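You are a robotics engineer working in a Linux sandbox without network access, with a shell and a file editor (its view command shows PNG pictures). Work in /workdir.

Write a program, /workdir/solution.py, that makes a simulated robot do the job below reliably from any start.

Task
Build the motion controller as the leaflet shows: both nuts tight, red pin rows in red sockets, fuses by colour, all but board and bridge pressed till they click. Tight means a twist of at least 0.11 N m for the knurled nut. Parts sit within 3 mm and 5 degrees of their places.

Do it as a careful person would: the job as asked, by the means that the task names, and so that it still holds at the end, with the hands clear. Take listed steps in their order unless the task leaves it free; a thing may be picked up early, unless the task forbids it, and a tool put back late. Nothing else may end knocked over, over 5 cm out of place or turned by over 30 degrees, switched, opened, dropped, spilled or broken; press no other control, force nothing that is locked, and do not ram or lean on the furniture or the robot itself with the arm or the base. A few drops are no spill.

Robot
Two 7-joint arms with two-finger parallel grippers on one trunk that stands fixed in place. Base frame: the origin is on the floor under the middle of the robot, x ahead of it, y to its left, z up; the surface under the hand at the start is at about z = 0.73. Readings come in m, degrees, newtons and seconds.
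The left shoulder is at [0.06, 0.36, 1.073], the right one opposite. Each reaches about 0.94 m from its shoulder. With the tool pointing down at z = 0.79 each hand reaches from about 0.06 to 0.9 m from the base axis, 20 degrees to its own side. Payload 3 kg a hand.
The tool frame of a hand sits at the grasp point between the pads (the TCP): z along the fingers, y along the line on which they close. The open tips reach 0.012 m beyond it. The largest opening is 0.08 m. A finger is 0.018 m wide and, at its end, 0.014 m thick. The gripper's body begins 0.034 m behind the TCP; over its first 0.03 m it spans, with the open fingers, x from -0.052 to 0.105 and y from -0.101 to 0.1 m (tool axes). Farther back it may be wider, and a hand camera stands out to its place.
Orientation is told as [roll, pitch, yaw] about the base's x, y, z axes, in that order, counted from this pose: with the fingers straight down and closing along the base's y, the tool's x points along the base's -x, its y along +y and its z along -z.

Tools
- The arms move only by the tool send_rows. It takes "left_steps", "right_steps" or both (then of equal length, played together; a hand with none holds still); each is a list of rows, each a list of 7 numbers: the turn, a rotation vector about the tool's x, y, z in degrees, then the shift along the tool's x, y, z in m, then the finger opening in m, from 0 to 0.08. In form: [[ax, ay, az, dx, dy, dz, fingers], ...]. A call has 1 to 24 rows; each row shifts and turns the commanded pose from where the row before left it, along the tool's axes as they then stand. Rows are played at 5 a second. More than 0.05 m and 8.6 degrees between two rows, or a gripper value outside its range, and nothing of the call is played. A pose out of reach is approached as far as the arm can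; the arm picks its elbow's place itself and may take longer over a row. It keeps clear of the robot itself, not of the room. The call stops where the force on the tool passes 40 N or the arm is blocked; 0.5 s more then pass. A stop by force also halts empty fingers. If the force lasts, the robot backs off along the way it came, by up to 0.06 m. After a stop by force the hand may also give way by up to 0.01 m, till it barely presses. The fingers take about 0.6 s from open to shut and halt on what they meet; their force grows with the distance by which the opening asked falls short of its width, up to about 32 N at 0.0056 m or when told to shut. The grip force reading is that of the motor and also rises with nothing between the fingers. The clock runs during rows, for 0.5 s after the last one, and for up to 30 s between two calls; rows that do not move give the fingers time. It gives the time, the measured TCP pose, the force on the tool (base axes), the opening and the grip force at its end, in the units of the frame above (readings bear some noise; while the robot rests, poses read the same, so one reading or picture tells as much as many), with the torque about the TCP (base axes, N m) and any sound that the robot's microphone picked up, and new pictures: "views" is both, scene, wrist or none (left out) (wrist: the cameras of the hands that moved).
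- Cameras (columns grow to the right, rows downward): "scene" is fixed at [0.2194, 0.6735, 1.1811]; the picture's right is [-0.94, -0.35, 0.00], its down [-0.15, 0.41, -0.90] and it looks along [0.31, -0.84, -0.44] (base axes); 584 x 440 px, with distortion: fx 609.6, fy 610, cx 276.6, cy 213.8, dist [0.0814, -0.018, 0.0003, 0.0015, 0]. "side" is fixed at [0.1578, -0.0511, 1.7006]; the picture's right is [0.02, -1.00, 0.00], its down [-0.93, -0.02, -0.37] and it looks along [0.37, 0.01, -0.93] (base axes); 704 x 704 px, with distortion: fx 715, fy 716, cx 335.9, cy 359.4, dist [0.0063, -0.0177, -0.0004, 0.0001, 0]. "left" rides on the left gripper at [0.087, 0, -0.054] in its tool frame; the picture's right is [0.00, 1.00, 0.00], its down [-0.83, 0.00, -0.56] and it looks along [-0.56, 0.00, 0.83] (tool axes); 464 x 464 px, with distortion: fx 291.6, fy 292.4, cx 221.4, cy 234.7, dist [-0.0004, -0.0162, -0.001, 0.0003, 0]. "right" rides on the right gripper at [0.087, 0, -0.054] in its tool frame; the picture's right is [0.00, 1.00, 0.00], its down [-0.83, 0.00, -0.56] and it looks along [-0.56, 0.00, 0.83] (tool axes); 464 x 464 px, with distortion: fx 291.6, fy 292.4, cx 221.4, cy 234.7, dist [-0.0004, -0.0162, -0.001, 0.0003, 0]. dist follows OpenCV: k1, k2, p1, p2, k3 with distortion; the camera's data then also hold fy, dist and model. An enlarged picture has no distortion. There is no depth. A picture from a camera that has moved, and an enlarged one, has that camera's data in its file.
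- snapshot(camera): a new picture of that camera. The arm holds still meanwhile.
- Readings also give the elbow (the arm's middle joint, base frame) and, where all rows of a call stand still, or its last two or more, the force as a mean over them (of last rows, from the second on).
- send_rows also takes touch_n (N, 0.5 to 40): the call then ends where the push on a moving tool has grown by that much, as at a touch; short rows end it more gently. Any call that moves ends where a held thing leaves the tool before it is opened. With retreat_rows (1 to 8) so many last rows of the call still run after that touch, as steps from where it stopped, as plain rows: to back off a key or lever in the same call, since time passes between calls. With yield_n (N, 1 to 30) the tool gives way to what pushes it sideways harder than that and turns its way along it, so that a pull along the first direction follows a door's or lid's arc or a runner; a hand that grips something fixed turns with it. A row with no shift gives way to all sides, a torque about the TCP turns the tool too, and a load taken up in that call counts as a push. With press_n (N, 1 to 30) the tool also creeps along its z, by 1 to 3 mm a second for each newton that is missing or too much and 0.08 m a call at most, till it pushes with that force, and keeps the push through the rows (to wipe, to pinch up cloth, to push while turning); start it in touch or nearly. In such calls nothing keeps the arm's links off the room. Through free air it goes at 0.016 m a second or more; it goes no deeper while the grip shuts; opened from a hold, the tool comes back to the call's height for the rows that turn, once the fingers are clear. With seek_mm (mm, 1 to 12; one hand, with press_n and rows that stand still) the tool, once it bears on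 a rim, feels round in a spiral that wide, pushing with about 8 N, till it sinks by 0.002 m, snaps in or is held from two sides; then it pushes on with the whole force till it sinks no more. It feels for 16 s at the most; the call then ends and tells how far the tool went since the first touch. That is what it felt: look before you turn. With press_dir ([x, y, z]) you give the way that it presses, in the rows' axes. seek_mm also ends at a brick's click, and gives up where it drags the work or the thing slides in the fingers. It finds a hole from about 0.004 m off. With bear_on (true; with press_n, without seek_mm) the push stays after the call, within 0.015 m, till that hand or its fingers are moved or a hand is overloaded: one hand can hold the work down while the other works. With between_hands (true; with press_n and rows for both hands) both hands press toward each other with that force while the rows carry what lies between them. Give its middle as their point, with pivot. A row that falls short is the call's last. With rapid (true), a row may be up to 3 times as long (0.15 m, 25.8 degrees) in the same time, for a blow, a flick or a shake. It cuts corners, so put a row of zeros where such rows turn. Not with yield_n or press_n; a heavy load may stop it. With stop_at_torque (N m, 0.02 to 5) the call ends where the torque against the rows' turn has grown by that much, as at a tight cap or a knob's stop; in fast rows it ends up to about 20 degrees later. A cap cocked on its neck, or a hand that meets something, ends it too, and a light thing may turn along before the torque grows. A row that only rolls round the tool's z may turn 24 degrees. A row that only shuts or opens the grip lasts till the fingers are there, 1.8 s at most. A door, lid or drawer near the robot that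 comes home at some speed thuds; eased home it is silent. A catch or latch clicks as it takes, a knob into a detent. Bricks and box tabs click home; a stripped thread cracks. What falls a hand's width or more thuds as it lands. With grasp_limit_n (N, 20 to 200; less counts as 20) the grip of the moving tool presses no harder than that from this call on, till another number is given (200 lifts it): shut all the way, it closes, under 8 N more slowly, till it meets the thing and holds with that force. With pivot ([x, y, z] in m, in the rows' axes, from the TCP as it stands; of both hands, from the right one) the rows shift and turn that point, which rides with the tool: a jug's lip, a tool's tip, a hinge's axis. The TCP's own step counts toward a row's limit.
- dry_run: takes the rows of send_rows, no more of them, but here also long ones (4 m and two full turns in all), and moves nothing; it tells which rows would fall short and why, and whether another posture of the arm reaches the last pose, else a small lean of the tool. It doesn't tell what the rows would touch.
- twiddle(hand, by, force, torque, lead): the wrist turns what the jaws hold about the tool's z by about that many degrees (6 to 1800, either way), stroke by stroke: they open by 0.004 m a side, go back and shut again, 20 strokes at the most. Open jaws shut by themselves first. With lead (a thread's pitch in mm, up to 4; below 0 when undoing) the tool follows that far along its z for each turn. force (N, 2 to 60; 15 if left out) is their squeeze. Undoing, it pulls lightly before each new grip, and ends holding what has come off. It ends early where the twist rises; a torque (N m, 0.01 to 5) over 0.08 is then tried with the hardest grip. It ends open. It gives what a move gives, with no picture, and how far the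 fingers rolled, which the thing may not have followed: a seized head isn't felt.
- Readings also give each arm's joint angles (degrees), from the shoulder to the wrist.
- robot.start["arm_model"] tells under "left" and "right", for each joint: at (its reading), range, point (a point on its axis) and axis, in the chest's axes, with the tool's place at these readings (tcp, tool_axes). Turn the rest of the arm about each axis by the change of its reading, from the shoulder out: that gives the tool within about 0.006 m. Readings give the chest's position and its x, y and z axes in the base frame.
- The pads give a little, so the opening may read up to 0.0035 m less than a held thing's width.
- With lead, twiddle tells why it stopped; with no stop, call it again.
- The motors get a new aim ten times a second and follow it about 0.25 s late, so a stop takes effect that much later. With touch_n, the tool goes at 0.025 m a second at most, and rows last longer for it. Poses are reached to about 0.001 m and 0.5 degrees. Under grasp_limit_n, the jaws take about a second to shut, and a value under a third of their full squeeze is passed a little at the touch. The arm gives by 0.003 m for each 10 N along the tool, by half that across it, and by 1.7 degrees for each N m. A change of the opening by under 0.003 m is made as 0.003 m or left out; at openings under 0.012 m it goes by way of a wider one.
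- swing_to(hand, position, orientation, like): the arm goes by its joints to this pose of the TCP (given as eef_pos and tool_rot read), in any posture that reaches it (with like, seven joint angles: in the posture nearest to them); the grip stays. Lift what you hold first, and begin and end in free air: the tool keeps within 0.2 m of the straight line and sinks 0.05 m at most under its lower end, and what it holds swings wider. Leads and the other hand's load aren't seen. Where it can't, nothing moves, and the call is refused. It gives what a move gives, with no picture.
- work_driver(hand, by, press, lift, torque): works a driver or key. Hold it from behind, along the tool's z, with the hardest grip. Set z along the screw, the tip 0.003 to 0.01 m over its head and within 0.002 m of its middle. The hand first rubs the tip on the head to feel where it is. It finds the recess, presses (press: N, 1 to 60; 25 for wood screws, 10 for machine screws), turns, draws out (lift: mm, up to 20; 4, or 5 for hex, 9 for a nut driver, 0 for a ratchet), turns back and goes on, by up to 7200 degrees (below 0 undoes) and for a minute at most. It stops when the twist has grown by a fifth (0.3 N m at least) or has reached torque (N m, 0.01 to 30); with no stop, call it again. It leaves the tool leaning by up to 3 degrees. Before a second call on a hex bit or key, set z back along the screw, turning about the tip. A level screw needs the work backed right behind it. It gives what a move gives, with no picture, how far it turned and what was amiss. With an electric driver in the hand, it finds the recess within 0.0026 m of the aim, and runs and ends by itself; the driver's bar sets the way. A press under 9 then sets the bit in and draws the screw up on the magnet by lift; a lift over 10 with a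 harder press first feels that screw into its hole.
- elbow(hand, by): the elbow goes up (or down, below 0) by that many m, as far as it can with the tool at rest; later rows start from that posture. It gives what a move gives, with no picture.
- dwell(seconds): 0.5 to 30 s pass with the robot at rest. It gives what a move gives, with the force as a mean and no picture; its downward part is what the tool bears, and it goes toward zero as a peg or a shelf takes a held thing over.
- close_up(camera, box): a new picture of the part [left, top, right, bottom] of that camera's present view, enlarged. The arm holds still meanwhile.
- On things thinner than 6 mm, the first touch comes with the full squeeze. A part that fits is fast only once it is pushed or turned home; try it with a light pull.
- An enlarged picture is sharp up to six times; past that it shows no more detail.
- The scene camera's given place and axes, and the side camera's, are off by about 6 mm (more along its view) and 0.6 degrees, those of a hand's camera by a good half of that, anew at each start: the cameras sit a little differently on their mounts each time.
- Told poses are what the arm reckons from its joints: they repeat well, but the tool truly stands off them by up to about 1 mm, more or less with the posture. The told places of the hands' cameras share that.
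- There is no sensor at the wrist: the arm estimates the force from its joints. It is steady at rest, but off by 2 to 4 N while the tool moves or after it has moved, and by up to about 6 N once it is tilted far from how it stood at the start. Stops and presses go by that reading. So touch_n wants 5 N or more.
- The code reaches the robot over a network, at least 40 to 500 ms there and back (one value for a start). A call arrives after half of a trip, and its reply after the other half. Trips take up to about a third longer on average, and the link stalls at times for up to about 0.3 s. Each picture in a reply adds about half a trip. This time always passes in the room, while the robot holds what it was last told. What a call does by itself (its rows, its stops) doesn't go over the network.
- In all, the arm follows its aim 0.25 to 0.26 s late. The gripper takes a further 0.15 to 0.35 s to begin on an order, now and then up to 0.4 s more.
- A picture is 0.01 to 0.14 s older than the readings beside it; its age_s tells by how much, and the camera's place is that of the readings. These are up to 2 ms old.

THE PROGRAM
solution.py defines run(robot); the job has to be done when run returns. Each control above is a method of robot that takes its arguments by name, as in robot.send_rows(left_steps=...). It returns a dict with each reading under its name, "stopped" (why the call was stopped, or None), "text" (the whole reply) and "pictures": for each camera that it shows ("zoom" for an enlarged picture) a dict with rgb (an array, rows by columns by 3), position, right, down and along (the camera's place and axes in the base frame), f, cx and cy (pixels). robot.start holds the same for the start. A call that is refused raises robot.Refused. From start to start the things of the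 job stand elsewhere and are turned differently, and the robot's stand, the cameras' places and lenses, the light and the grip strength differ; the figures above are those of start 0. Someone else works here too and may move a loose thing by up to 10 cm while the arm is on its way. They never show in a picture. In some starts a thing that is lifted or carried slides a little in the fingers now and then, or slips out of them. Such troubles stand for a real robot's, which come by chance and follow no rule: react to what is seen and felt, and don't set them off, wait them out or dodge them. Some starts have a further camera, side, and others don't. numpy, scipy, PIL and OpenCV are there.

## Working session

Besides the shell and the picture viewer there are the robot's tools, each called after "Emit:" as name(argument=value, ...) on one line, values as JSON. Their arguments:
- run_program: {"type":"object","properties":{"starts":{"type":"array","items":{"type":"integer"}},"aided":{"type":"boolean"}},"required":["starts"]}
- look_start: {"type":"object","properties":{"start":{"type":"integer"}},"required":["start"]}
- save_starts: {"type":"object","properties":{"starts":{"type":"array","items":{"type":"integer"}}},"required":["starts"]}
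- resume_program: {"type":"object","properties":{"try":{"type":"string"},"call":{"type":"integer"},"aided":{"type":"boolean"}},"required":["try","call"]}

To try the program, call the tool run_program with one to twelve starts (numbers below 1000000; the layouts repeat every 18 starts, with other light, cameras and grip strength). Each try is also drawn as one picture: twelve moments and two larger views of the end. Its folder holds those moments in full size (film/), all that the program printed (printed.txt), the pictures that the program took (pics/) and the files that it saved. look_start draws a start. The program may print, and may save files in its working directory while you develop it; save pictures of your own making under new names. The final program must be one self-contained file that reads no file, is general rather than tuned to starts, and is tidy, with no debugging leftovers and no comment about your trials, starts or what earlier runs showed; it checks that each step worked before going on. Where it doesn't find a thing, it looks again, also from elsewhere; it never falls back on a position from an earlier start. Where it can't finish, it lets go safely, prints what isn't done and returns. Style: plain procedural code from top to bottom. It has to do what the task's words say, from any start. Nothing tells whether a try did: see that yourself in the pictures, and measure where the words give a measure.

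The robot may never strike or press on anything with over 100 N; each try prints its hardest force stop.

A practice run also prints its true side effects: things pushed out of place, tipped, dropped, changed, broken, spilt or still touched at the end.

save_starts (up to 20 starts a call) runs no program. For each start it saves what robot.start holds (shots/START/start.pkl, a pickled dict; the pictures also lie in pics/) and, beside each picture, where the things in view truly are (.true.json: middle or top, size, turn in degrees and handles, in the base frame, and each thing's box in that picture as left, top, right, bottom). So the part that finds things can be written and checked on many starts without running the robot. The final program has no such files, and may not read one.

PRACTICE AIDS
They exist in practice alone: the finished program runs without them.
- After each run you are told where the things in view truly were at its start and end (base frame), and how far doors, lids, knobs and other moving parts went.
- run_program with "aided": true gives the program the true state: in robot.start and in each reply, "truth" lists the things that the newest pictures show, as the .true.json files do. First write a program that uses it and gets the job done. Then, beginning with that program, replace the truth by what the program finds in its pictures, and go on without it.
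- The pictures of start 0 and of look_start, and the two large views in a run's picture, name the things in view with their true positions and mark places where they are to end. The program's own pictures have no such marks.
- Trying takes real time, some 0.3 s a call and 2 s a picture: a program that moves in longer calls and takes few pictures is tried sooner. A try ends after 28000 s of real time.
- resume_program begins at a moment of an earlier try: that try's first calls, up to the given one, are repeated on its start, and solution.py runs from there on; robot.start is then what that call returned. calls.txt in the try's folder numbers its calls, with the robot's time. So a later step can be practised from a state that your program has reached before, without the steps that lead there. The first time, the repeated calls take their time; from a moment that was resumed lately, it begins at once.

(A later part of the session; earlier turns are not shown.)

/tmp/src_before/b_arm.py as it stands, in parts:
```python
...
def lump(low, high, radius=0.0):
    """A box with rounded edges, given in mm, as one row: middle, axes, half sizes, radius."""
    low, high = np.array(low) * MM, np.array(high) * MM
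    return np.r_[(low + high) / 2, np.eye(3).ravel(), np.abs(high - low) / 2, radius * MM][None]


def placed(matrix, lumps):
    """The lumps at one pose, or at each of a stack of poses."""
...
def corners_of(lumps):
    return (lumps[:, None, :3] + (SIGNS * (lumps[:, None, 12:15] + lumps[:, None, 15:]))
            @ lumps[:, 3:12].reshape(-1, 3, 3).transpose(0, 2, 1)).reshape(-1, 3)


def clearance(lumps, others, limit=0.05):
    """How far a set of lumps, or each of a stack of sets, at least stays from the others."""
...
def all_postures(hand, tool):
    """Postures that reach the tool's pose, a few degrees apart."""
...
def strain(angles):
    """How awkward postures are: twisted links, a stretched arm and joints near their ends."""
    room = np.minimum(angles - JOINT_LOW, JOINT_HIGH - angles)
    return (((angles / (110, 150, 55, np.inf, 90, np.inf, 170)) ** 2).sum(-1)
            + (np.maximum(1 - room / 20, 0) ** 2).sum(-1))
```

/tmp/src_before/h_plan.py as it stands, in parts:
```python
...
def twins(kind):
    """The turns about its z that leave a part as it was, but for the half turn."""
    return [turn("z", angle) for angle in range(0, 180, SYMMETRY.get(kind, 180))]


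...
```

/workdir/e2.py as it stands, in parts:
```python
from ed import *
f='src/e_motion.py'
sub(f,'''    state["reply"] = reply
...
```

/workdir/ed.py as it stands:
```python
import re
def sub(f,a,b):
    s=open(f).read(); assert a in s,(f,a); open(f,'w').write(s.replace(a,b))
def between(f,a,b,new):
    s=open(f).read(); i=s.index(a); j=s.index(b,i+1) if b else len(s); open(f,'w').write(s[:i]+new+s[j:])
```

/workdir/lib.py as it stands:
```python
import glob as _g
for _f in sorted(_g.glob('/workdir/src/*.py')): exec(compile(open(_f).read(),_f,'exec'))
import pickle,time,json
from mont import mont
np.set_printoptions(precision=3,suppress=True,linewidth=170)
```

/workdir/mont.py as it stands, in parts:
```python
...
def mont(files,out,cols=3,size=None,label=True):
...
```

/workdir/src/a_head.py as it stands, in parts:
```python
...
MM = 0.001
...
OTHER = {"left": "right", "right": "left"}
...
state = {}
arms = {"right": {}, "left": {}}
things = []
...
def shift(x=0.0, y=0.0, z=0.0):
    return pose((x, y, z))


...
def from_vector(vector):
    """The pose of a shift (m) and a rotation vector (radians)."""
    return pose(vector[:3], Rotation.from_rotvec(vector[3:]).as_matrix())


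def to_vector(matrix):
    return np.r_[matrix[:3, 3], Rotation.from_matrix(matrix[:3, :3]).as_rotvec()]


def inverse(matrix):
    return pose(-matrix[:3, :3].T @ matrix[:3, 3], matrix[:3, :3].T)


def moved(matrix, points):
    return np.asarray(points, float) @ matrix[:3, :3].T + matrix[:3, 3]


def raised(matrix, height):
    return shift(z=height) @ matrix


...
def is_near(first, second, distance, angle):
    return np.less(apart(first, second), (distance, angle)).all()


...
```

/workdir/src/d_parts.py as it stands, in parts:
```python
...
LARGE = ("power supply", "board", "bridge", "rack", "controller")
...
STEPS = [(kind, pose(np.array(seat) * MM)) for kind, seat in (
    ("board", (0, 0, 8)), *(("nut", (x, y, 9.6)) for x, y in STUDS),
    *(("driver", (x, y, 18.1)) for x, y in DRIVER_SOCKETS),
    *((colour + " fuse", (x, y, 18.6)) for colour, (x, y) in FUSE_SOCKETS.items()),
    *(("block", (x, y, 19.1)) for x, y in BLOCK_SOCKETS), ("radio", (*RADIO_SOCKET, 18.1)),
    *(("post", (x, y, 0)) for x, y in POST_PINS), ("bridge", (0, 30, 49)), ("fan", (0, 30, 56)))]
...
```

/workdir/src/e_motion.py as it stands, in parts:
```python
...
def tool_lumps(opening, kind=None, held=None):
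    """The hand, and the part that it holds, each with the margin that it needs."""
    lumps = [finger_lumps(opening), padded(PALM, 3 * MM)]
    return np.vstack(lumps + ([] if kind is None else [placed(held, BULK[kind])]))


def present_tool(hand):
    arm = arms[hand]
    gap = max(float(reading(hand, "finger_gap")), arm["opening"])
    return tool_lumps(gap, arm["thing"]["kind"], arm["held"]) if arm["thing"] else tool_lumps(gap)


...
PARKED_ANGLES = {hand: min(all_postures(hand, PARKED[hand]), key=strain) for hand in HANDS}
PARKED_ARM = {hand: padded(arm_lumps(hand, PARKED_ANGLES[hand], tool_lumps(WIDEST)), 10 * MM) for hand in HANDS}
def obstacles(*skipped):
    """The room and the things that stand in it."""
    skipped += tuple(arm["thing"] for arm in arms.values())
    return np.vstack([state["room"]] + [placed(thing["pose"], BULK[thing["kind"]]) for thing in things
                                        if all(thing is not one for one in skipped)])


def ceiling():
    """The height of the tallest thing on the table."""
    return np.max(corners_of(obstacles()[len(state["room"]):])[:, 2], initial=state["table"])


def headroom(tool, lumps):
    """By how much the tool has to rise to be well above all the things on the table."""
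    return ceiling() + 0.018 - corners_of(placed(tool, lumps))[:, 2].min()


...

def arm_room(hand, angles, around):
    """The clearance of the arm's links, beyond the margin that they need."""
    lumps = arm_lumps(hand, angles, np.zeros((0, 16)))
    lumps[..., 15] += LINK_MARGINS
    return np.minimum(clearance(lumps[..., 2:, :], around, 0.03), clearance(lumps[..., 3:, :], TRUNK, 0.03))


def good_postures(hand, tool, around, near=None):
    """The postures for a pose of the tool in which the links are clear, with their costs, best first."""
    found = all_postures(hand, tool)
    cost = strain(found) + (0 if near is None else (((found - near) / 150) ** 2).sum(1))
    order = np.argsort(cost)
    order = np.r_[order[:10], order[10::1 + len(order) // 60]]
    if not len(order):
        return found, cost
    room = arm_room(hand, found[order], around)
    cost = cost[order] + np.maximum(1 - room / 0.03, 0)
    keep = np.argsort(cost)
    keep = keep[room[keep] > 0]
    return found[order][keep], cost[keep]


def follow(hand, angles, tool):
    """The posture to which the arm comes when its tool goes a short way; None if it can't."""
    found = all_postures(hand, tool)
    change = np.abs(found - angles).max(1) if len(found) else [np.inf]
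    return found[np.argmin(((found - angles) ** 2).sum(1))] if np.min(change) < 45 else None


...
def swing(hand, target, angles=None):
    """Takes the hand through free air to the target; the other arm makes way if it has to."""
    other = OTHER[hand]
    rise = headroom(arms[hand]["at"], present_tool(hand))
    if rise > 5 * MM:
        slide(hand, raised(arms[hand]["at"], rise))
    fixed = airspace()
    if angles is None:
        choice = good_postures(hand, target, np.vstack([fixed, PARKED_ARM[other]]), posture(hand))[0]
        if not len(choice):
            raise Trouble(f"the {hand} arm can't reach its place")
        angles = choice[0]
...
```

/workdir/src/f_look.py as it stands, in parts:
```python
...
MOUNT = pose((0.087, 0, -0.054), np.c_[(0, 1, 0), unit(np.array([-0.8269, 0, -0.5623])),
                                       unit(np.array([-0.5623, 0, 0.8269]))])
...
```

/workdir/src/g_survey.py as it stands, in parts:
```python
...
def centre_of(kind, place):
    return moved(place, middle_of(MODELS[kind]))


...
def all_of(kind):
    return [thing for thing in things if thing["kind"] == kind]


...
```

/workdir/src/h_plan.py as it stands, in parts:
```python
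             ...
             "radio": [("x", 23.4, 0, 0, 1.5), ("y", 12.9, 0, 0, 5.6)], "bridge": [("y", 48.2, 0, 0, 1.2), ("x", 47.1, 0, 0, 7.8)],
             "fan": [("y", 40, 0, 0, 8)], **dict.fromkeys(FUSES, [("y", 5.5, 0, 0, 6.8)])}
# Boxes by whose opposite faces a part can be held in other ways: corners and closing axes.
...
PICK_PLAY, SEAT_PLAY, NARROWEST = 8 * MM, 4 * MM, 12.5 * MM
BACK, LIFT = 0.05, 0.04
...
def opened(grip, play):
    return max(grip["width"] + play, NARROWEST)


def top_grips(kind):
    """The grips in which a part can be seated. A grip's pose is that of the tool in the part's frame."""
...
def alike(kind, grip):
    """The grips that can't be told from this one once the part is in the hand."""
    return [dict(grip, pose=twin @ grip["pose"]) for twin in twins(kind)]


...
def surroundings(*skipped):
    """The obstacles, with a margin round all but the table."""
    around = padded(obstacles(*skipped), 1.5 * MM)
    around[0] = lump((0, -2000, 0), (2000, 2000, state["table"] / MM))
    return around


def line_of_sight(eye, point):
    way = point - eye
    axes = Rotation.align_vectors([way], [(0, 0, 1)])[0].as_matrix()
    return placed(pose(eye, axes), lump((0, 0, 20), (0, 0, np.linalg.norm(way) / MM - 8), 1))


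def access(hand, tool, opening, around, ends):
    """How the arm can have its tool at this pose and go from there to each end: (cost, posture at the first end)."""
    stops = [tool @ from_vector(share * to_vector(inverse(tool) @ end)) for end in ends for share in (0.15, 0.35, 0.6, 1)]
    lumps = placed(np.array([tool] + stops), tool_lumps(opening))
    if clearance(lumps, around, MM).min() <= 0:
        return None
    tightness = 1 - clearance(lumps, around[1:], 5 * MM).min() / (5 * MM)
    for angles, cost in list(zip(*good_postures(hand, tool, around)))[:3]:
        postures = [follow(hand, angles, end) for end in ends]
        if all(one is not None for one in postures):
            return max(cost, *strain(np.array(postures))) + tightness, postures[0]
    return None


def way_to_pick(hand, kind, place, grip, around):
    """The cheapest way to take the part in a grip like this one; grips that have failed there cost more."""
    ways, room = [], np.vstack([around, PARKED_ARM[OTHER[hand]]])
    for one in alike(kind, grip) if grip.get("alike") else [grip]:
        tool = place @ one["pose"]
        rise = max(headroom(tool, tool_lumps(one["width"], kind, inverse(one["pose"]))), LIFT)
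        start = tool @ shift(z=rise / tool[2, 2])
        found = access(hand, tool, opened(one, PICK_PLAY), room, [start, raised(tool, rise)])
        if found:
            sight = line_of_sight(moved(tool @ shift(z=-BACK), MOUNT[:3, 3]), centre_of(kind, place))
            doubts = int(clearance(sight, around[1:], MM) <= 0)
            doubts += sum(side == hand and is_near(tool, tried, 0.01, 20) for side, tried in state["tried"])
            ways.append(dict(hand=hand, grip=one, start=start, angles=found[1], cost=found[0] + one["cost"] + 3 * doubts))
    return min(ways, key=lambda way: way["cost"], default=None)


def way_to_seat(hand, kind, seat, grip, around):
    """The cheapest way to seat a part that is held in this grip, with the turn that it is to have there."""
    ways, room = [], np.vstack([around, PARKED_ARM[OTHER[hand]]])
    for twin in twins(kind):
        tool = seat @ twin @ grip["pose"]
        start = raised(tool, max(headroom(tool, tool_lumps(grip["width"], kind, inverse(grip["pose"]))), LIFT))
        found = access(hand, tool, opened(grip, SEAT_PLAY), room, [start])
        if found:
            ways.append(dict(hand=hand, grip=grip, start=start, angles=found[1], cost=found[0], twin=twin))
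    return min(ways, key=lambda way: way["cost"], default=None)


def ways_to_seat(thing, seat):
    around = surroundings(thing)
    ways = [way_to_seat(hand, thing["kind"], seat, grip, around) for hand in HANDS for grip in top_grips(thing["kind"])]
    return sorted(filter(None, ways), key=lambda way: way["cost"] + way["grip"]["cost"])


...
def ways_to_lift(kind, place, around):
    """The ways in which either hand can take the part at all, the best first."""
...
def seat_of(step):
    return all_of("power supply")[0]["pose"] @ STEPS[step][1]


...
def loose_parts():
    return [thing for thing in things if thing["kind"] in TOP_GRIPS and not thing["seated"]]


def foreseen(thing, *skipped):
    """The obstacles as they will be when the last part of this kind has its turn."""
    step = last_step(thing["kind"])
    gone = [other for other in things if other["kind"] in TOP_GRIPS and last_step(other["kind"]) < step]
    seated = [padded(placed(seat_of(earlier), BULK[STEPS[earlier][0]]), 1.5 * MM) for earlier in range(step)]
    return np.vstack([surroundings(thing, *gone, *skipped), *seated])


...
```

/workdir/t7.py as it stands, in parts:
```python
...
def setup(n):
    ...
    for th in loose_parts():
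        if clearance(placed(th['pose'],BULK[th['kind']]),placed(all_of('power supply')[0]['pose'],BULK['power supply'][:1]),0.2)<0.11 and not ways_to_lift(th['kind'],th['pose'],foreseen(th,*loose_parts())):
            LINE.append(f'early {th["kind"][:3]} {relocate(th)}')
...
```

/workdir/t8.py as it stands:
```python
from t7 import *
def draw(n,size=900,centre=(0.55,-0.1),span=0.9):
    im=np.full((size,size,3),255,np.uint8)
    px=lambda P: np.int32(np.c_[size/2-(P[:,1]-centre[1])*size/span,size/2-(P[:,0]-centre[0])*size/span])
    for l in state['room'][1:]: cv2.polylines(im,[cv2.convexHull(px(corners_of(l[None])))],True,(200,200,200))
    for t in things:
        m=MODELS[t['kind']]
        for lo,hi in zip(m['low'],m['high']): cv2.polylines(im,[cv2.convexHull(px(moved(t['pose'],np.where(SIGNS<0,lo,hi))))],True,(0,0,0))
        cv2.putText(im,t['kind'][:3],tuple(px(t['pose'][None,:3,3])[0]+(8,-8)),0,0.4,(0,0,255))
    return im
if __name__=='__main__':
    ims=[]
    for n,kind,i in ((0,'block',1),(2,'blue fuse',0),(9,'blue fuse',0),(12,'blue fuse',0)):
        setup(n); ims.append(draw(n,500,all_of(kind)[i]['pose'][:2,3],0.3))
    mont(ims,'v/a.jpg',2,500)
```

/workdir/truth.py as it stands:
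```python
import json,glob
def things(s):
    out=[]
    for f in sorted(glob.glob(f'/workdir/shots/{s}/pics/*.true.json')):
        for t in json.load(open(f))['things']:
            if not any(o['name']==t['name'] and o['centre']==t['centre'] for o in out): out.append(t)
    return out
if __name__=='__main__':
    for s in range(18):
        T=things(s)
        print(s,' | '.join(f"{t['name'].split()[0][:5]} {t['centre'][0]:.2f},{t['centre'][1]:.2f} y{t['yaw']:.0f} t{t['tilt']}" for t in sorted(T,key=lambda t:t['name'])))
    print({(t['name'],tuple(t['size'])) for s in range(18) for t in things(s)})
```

```bash
cd /workdir && export OMP_NUM_THREADS=1 OPENBLAS_NUM_THREADS=1 && sed -i 's/\[("y", 5.5, 0, 0, 6.8)\]/[("y", 5.5, 0, 0, 7.5)]/' src/h_plan.py && cat > t12.py <<'E'
from t7 import *
print([ (t['name'],t['centre']) for t in truth.things(12) if 'radio' in t['name']], PARKED_ANGLES)
for n,k in ((12,'radio'),(16,'fan')):
    setup(n); th=all_of(k)[0]
    for step,(kind,_) in enumerate(STEPS):
        if kind==k: break
        [x for x in all_of(kind) if not x['seated']][0].update(pose=seat_of(step),seated=True)
    around=surroundings(th); print(n,'ceiling',ceiling(),'wall',state['wall'][0,:3],state['wall'][0,12:15])
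    for g in top_grips(k):
        for one in alike(k,g):
            tool=th['pose']@one['pose']; L=tool_lumps(opened(one,PICK_PLAY))
            if clearance(placed(tool,L),around,0.02)<=0: continue
            rise = max(headroom(tool, tool_lumps(one["width"], k, inverse(one["pose"]))), LIFT)
            start = tool @ shift(z=rise / tool[2, 2])
            print('  ',round(g['cost'],1),tool[:3,2].round(2),tool[:3,0].round(2),rise.round(3),[(clearance(placed(p,L),around,0.02)*1000).round(1) for p in (tool,start,raised(tool,rise))],len(all_postures('right',tool)),len(good_postures('right',tool,around)[0]))
E
python3 t12.py
```

```text
[('radio module', [0.274, -0.481, 0.738])] {'right': array([  -2.706,  -32.375,    1.073, -153.37 ,    0.67 ,  120.998,   42.855]), 'left': array([  -6.424,  -31.942,    0.08 , -153.056,    0.05 ,  121.114,   38.619])}
12 ceiling 0.7961085849364508 wall [ 0.5   -0.686  1.   ] [1.   0.14 1.  ]
   1.5 [-0.14 -0.22 -0.97] [ 0.51  0.82 -0.26] 0.084 [np.float64(2.6), np.float64(20.0), np.float64(2.6)] 74 23
   3.0 [-0.26 -0.42 -0.87] [-0.46 -0.73  0.5 ] 0.084 [np.float64(5.3), np.float64(20.0), np.float64(5.3)] 77 4
   3.0 [-0.26 -0.42 -0.87] [ 0.46  0.73 -0.5 ] 0.084 [np.float64(6.7), np.float64(20.0), np.float64(13.2)] 77 4
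16 ceiling 0.8228521745485323 wall [ 0.501 -0.74   1.   ] [1.   0.14 1.  ]
   3.0 [-0.47  0.16 -0.87] [-0.82  0.28  0.5 ] 0.111 [np.float64(7.2), np.float64(20.0), np.float64(20.0)] 50 50
```

```bash
cd /workdir && export OMP_NUM_THREADS=1 OPENBLAS_NUM_THREADS=1 && cat > e3.py <<'E'
from ed import *
f='src/e_motion.py'
between(f,'def ceiling','def arm_room','''def ceiling(around):
    """The height of the tallest thing on the table."""
    return np.max(corners_of(around[len(state["room"]):])[:, 2], initial=state["table"])


def headroom(tool, lumps, around):
    """By how much the tool has to rise to be well above all the things on the table."""
    return ceiling(around) + 0.017 - corners_of(placed(tool, lumps))[:, 2].min()


def airspace():
    return np.vstack([state["room"], lump((200, -700, 0), (950, 450, ceiling(obstacles()) / MM))])


''')
sub(f,'rise = headroom(arms[hand]["at"], present_tool(hand))','rise = headroom(arms[hand]["at"], present_tool(hand), obstacles())')
f='src/h_plan.py'
between(f,'def access(','def ways_to_seat','''def access(hand, tool, opening, around, ends):
    """How the arm can have its tool at this pose and go from there to each end: (cost, posture at the first end)."""
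    paths = [[tool @ from_vector(share * to_vector(inverse(tool) @ end)) for share in (0.1, 0.25, 0.5, 0.75, 1)]
             for end in ends]
    lumps = placed(np.array(sum(paths, [tool])), tool_lumps(opening))
    if clearance(lumps, around, MM).min() <= 0:
        return None
    tightness = 1 - clearance(lumps, around[1:], 5 * MM).min() / (5 * MM)
    for angles, cost in list(zip(*good_postures(hand, tool, around)))[:3]:
        postures = [follow(hand, follow(hand, angles, path[2]), path[4]) for path in paths]
        if all(one is not None for one in postures):
            return max(cost, *strain(np.array(postures))) + tightness, postures[0]
    return None


def way_to_pick(hand, kind, place, grip, around):
    """The cheapest way to take the part in a grip like this one; grips that have failed there cost more."""
    ways, room = [], np.vstack([around, PARKED_ARM[OTHER[hand]]])
    for one in alike(kind, grip) if grip.get("alike") else [grip]:
        tool = place @ one["pose"]
        rise = max(headroom(tool, tool_lumps(one["width"], kind, inverse(one["pose"])), around), LIFT)
        start = tool @ shift(z=rise / tool[2, 2])
        for out in (raised(tool, rise), raised(start, 0.01))[:1 if kind in LARGE or tool[2, 2] < -0.99 else 2]:
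            found = access(hand, tool, opened(one, PICK_PLAY), room, [start, out])
            if found:
                sight = line_of_sight(moved(tool @ shift(z=-BACK), MOUNT[:3, 3]), centre_of(kind, place))
                doubts = int(clearance(sight, around[1:], MM) <= 0)
                doubts += sum(side == hand and is_near(tool, tried, 0.01, 20) for side, tried in state["tried"])
                ways.append(dict(hand=hand, grip=one, start=start, out=out, angles=found[1],
                                 cost=found[0] + one["cost"] + 3 * doubts))
                break
    return min(ways, key=lambda way: way["cost"], default=None)


def way_to_seat(hand, kind, seat, grip, around):
    """The cheapest way to seat a part that is held in this grip, with the turn that it is to have there."""
    ways, room = [], np.vstack([around, PARKED_ARM[OTHER[hand]]])
    for twin in twins(kind):
        tool = seat @ twin @ grip["pose"]
        start = raised(tool, max(headroom(tool, tool_lumps(grip["width"], kind, inverse(grip["pose"])), around), LIFT))
        found = access(hand, tool, opened(grip, SEAT_PLAY), room, [start])
        if found:
            ways.append(dict(hand=hand, grip=grip, start=start, angles=found[1], cost=found[0], twin=twin))
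    return min(ways, key=lambda way: way["cost"], default=None)


''')
f='src/e_motion.py'
sub(f,'''    found = all_postures(hand, tool)
    change = np.abs(found - angles).max(1) if len(found) else [np.inf]
''','''    found = () if angles is None else all_postures(hand, tool)
    change = np.abs(found - angles).max(1) if len(found) else [np.inf]
''')
sub('t7.py',"<0.11 and not ways_to_lift(th['kind'],th['pose'],foreseen(th,*loose_parts())):","<0.12 and not any(w['cost']<6 for w in ways_to_lift(th['kind'],th['pose'],foreseen(th,*loose_parts()))):")
E
python3 e3.py; (timeout 570 python3 t7.py 0 2 4 6 8 10 12 14 16 > v/p1.txt 2>&1 &) ; timeout 570 python3 t7.py 1 3 5 7 9 11 13 15 17 > v/p2.txt 2>&1; sleep 5; cat v/p1.txt v/p2.txt | sort -n
```

```text
0: boa:R0 nut:R0 nut:R0 dri:R>4 dri:R>4 dri:L>4 dri:R>4 dri:R>3 dri:L>3 red:R>6 blu:mrL>6 yel:NOMOVENOMOVENOMOVENOPLAN blo:L>4 blo:L>4 [pos mr] blo:mrL>5(15s) rad:R4l18 pos:L2l15 pos:R0 bri:R1 fan:R1 63s
1: early blu mr boa:R0 nut:L1 nut:R0 dri:R>3 dri:L>4 dri:R>4 dri:L>4 dri:R>3 dri:L>3 red:R>6 blu:R>6 yel:mrL>6 blo:L>4 blo:L>8 blo:mrL>4 rad:R5l33 pos:R1 pos:R0 bri:R0 fan:R4l15 44s
2: boa:L1 nut:R0 nut:R0 dri:L>4 dri:R>4 dri:L>4 dri:L>4 dri:L>3 dri:L>3 red:mrR>6 [pos mr] blu:mrL>6(14s) yel:R>7 blo:R>5 blo:R>4 blo:R>5 rad:mrR1 pos:R0 pos:L0 bri:L1 fan:R4l15 50s
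3: boa:R1 nut:R0 nut:R0 dri:L>4 dri:L>4 dri:L>4 dri:L>5 dri:L>3 dri:L>3 red:mrL>6 blu:R>6 yel:R>8 blo:R>6 blo:R>6 blo:mlL>3 rad:R6l33 pos:R0 pos:R0 bri:L1 fan:R2 39s
4: boa:R1 nut:R1 nut:R1 dri:L>3 dri:R>3 dri:L>5 dri:L>4 dri:L>3 dri:R>4 red:mrL>6 blu:mrL>6 yel:mrL>6 blo:R>5 blo:L>8 blo:mrR>3 rad:R3 pos:R3l15 pos:R2 bri:L1 fan:R2 40s
5: boa:L1 nut:R1 nut:R1 dri:R>2 dri:R>3 dri:L>4 dri:R>4 dri:mrR>3 dri:mlR>3 red:mrL>6 blu:R>6 yel:R>6 blo:L>4 blo:mrL>3 blo:mrL>4 rad:mrL1 pos:R0 pos:R0 bri:L1 fan:L2 54s
6: boa:R1 nut:R0 nut:R0 dri:L>4 dri:L>4 dri:L>4 dri:L>4 dri:L>3 dri:L>3 red:R>9l15 blu:mrL>5 yel:mrL>5 blo:R>8l30 blo:R>9l30 blo:mrL>3 rad:R1 pos:R4l30 pos:R2l15 bri:R1 fan:R2 32s
7: early dri mr boa:L1 nut:R1 nut:R0 dri:L>3 dri:R>3 dri:L>4 dri:R>4 dri:R>3 dri:R>3 red:mrR>6 blu:mrL>6 yel:mrL>6 blo:R>4 blo:L>3 blo:mrL>4 rad:R1 pos:R1 pos:R1 bri:R1 fan:R2 51s
8: boa:L0 nut:R0 nut:R0 dri:R>3 dri:R>8 dri:R>4 dri:R>7 dri:R>3 dri:R>3 red:R>6 blu:mrL>6 yel:mrL>6 blo:R>6 blo:mrL>3 blo:mrL>4 rad:R1 pos:R2 pos:R0 bri:R1 fan:R3l15 57s
9: [pos mr] [yel mr] [fan mr] early blu BLOCKED boa:L1 nut:R0 nut:R0 dri:L>6 dri:R>3 dri:L>4 dri:R>5 dri:L>3 dri:mrL>3 red:mrL>6 blu:BLOCKEDBLOCKEDBLOCKEDNOPLAN yel:L>6 blo:R>4 blo:R>5 blo:mrL>4 rad:R2 pos:R0 pos:R0 bri:R0 fan:R1 57s
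10: boa:L3l18 nut:R0 nut:R0 dri:L>4 dri:L>3 dri:L>5 dri:L>4 dri:L>3 dri:L>4 red:R>7 blu:mrL>6 yel:R>9l30 blo:R>4 blo:mrL>4 blo:mrL>4 rad:R1 pos:R0 pos:R0 bri:R0 fan:R1 41s
11: boa:R1 nut:R1 nut:R1 dri:L>3 dri:R>3 dri:R>5 dri:R>4 dri:R>3 dri:L>3 red:mrL>6 blu:mrL>6 yel:mrL>6 blo:L>8 blo:mrL>3 [pos mr] blo:mrR>4(18s) rad:L2 pos:L1 pos:L0 bri:L1 fan:R2 65s
12: boa:R0 nut:R1 nut:mrR0 dri:R>3 dri:L>3 dri:L>5 dri:R>5 dri:R>4 dri:R>3 red:R>6 blu:R1 yel:mrL>6 blo:R>4 blo:mrL>4 blo:mrL>4 rad:mrR1 pos:L1 pos:R2l15 bri:L2 fan:R2 58s
13: early blu mr boa:R0 nut:R0 nut:R0 dri:L>3 dri:L>4 dri:L>5 dri:L>5 dri:L>5 dri:L>4 red:mrL>6 blu:L>6 yel:R>7l15 blo:R>5 blo:mrL>3 blo:mrL>4 rad:R1 pos:R0 pos:R0 bri:R1 fan:R1 41s
14: [red mr] [nut mr] [nut mr] early yel BLOCKED boa:L1 nut:R0 nut:R0 dri:L>4 dri:L>3 dri:R>6 dri:L>5 dri:mrL>3(10s) dri:mlR>4(10s) red:R>6 blu:mrL>6 [blo mr] [fan mr] [blo mr] yel:BLOCKEDBLOCKEDBLOCKEDNOPLAN(10s) blo:R>3 blo:R>3 blo:R>5 rad:R2 pos:R1 pos:R1 bri:R1 fan:R1 79s
15: boa:R1 nut:R0 nut:R0 dri:L>3 dri:L>3 dri:R>5 dri:L>4 dri:L>3 dri:mrL>3 red:mrL>6 blu:R>6 yel:mrL>6 blo:L>3 blo:mrR>3 blo:mrL>3 rad:R1 pos:R0 pos:R0 bri:R1 fan:R1 48s
17: early blu mr boa:R0 nut:R0 nut:R0 dri:R>3 dri:R>7 dri:L>4 dri:L>4 dri:R>4 dri:L>3 red:R>6 blu:L>6 yel:NOMOVENOMOVENOMOVENOPLAN blo:L>7 blo:R>7 blo:mrL>4 rad:R1 pos:L2l15 pos:L2 bri:R1 fan:R3l15 49s
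```

```bash
cd /workdir && export OMP_NUM_THREADS=1 OPENBLAS_NUM_THREADS=1 && grep ^16 v/p1.txt; cat > t12.py <<'E'
from t8 import *
ims=[]
for n,k in ((0,'yellow fuse'),(17,'yellow fuse'),(9,'blue fuse'),(14,'yellow fuse')):
    setup(n); th=all_of(k)[0]; ims.append(draw(n,500,th['pose'][:2,3],0.3))
    print(n,[(t['name'],t['centre'],t['yaw'],t['tilt']) for t in truth.things(n) if 'fuse' in t['name'] and np.linalg.norm(np.array(t['centre'][:2])-th['pose'][:2,3])<0.02][:1], th['pose'][:3,3])
    around=foreseen(th)
    P=ways_to_lift(k,th['pose'],around)
    print('  ',[(p['hand'][0],round(p['cost'],1),round(p['grip']['width']*1000,1),(th['pose']@p['grip']['pose'])[:3,2].round(2).tolist()) for p in P][:8])
    if n in (0,17):
      for g in top_grips(k):
        for one in alike(k,g):
            tool=th['pose']@one['pose']; L=tool_lumps(opened(one,PICK_PLAY))
            print('     ',tool[:3,2].round(2),tool[:3,0].round(2),(clearance(placed(tool,L),around[:len(state['room'])],0.02)*1000).round(1),(clearance(placed(tool,L),around[len(state['room']):],0.02)*1000).round(1))
mont(ims,'v/a.jpg',2,500)
E
python3 t12.py
```

```text
0 [('twenty amp fuse', [0.665, -0.327, 0.745], -89.0, 0)] [ 0.668 -0.328  0.742]
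   [('r', np.float64(1.4), np.float64(18.4), [0.0, -0.0, -1.0]), ('r', np.float64(1.5), np.float64(18.4), [0.26, 0.0, -0.97]), ('r', np.float64(1.5), np.float64(18.4), [-0.26, -0.0, -0.97]), ('r', np.float64(1.9), np.float64(18.4), [0.26, 0.0, -0.97]), ('r', np.float64(2.6), np.float64(18.4), [0.5, 0.01, -0.87]), ('r', np.float64(3.1), np.float64(18.4), [0.5, 0.01, -0.87]), ('r', np.float64(7.7), np.float64(18.4), [0.71, 0.01, -0.71])]
      [ 0. -0. -1.] [ 0.02 -1.    0.  ] -12.8 8.3
      [ 0. -0. -1.] [-0.02  1.   -0.  ] -12.8 8.3
      [ 0.01 -0.26 -0.97] [ 0.02 -0.97  0.26] -13.8 7.3
      [-0.    0.26 -0.97] [-0.02  0.97  0.26] -14.6 7.3
      [-0.    0.26 -0.97] [ 0.02 -0.97 -0.26] -14.6 7.3
      [ 0.01 -0.26 -0.97] [-0.02  0.97 -0.26] -13.8 7.3
      [ 0.01 -0.5  -0.87] [ 0.02 -0.87  0.5 ] -16.7 7.6
      [-0.01  0.5  -0.87] [-0.02  0.87  0.5 ] -17.2 7.6
      [-0.01  0.5  -0.87] [ 0.02 -0.87 -0.5 ] -17.2 7.6
      [ 0.01 -0.5  -0.87] [-0.02  0.87 -0.5 ] -16.7 7.6
17 [('twenty amp fuse', [0.614, -0.371, 0.745], -86.0, 0)] [ 0.612 -0.37   0.742]
   [('r', np.float64(1.4), np.float64(18.4), [0.0, 0.0, -1.0]), ('r', np.float64(1.4), np.float64(18.4), [0.26, 0.02, -0.97]), ('r', np.float64(2.2), np.float64(18.4), [0.26, 0.02, -0.97]), ('r', np.float64(4.2), np.float64(18.4), [0.5, 0.03, -0.87]), ('r', np.float64(4.3), np.float64(18.4), [0.5, 0.03, -0.87])]
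      [ 0.  0. -1.] [ 0.07 -1.   -0.  ] -28.1 8.3
      [ 0.  0. -1.] [-0.07  1.    0.  ] -28.1 8.3
      [ 0.02 -0.26 -0.97] [ 0.06 -0.96  0.26] -27.3 7.3
      [-0.02  0.26 -0.97] [-0.06  0.96  0.26] -28.4 7.3
      [-0.02  0.26 -0.97] [ 0.06 -0.96 -0.26] -28.4 7.3
      [ 0.02 -0.26 -0.97] [-0.06  0.96 -0.26] -27.3 7.3
      [ 0.03 -0.5  -0.87] [ 0.06 -0.86  0.5 ] -29.8 7.6
      [-0.03  0.5  -0.87] [-0.06  0.86  0.5 ] -19.8 7.6
      [-0.03  0.5  -0.87] [ 0.06 -0.86 -0.5 ] -19.8 7.6
      [ 0.03 -0.5  -0.87] [-0.06  0.86 -0.5 ] -29.8 7.6
9 [('fifteen amp fuse', [0.62, -0.337, 0.735], -131.0, 97)] [ 0.623 -0.338  0.735]
   []
14 [('twenty amp fuse', [0.601, -0.372, 0.734], -162.0, 80)] [ 0.605 -0.374  0.734]
   []
```

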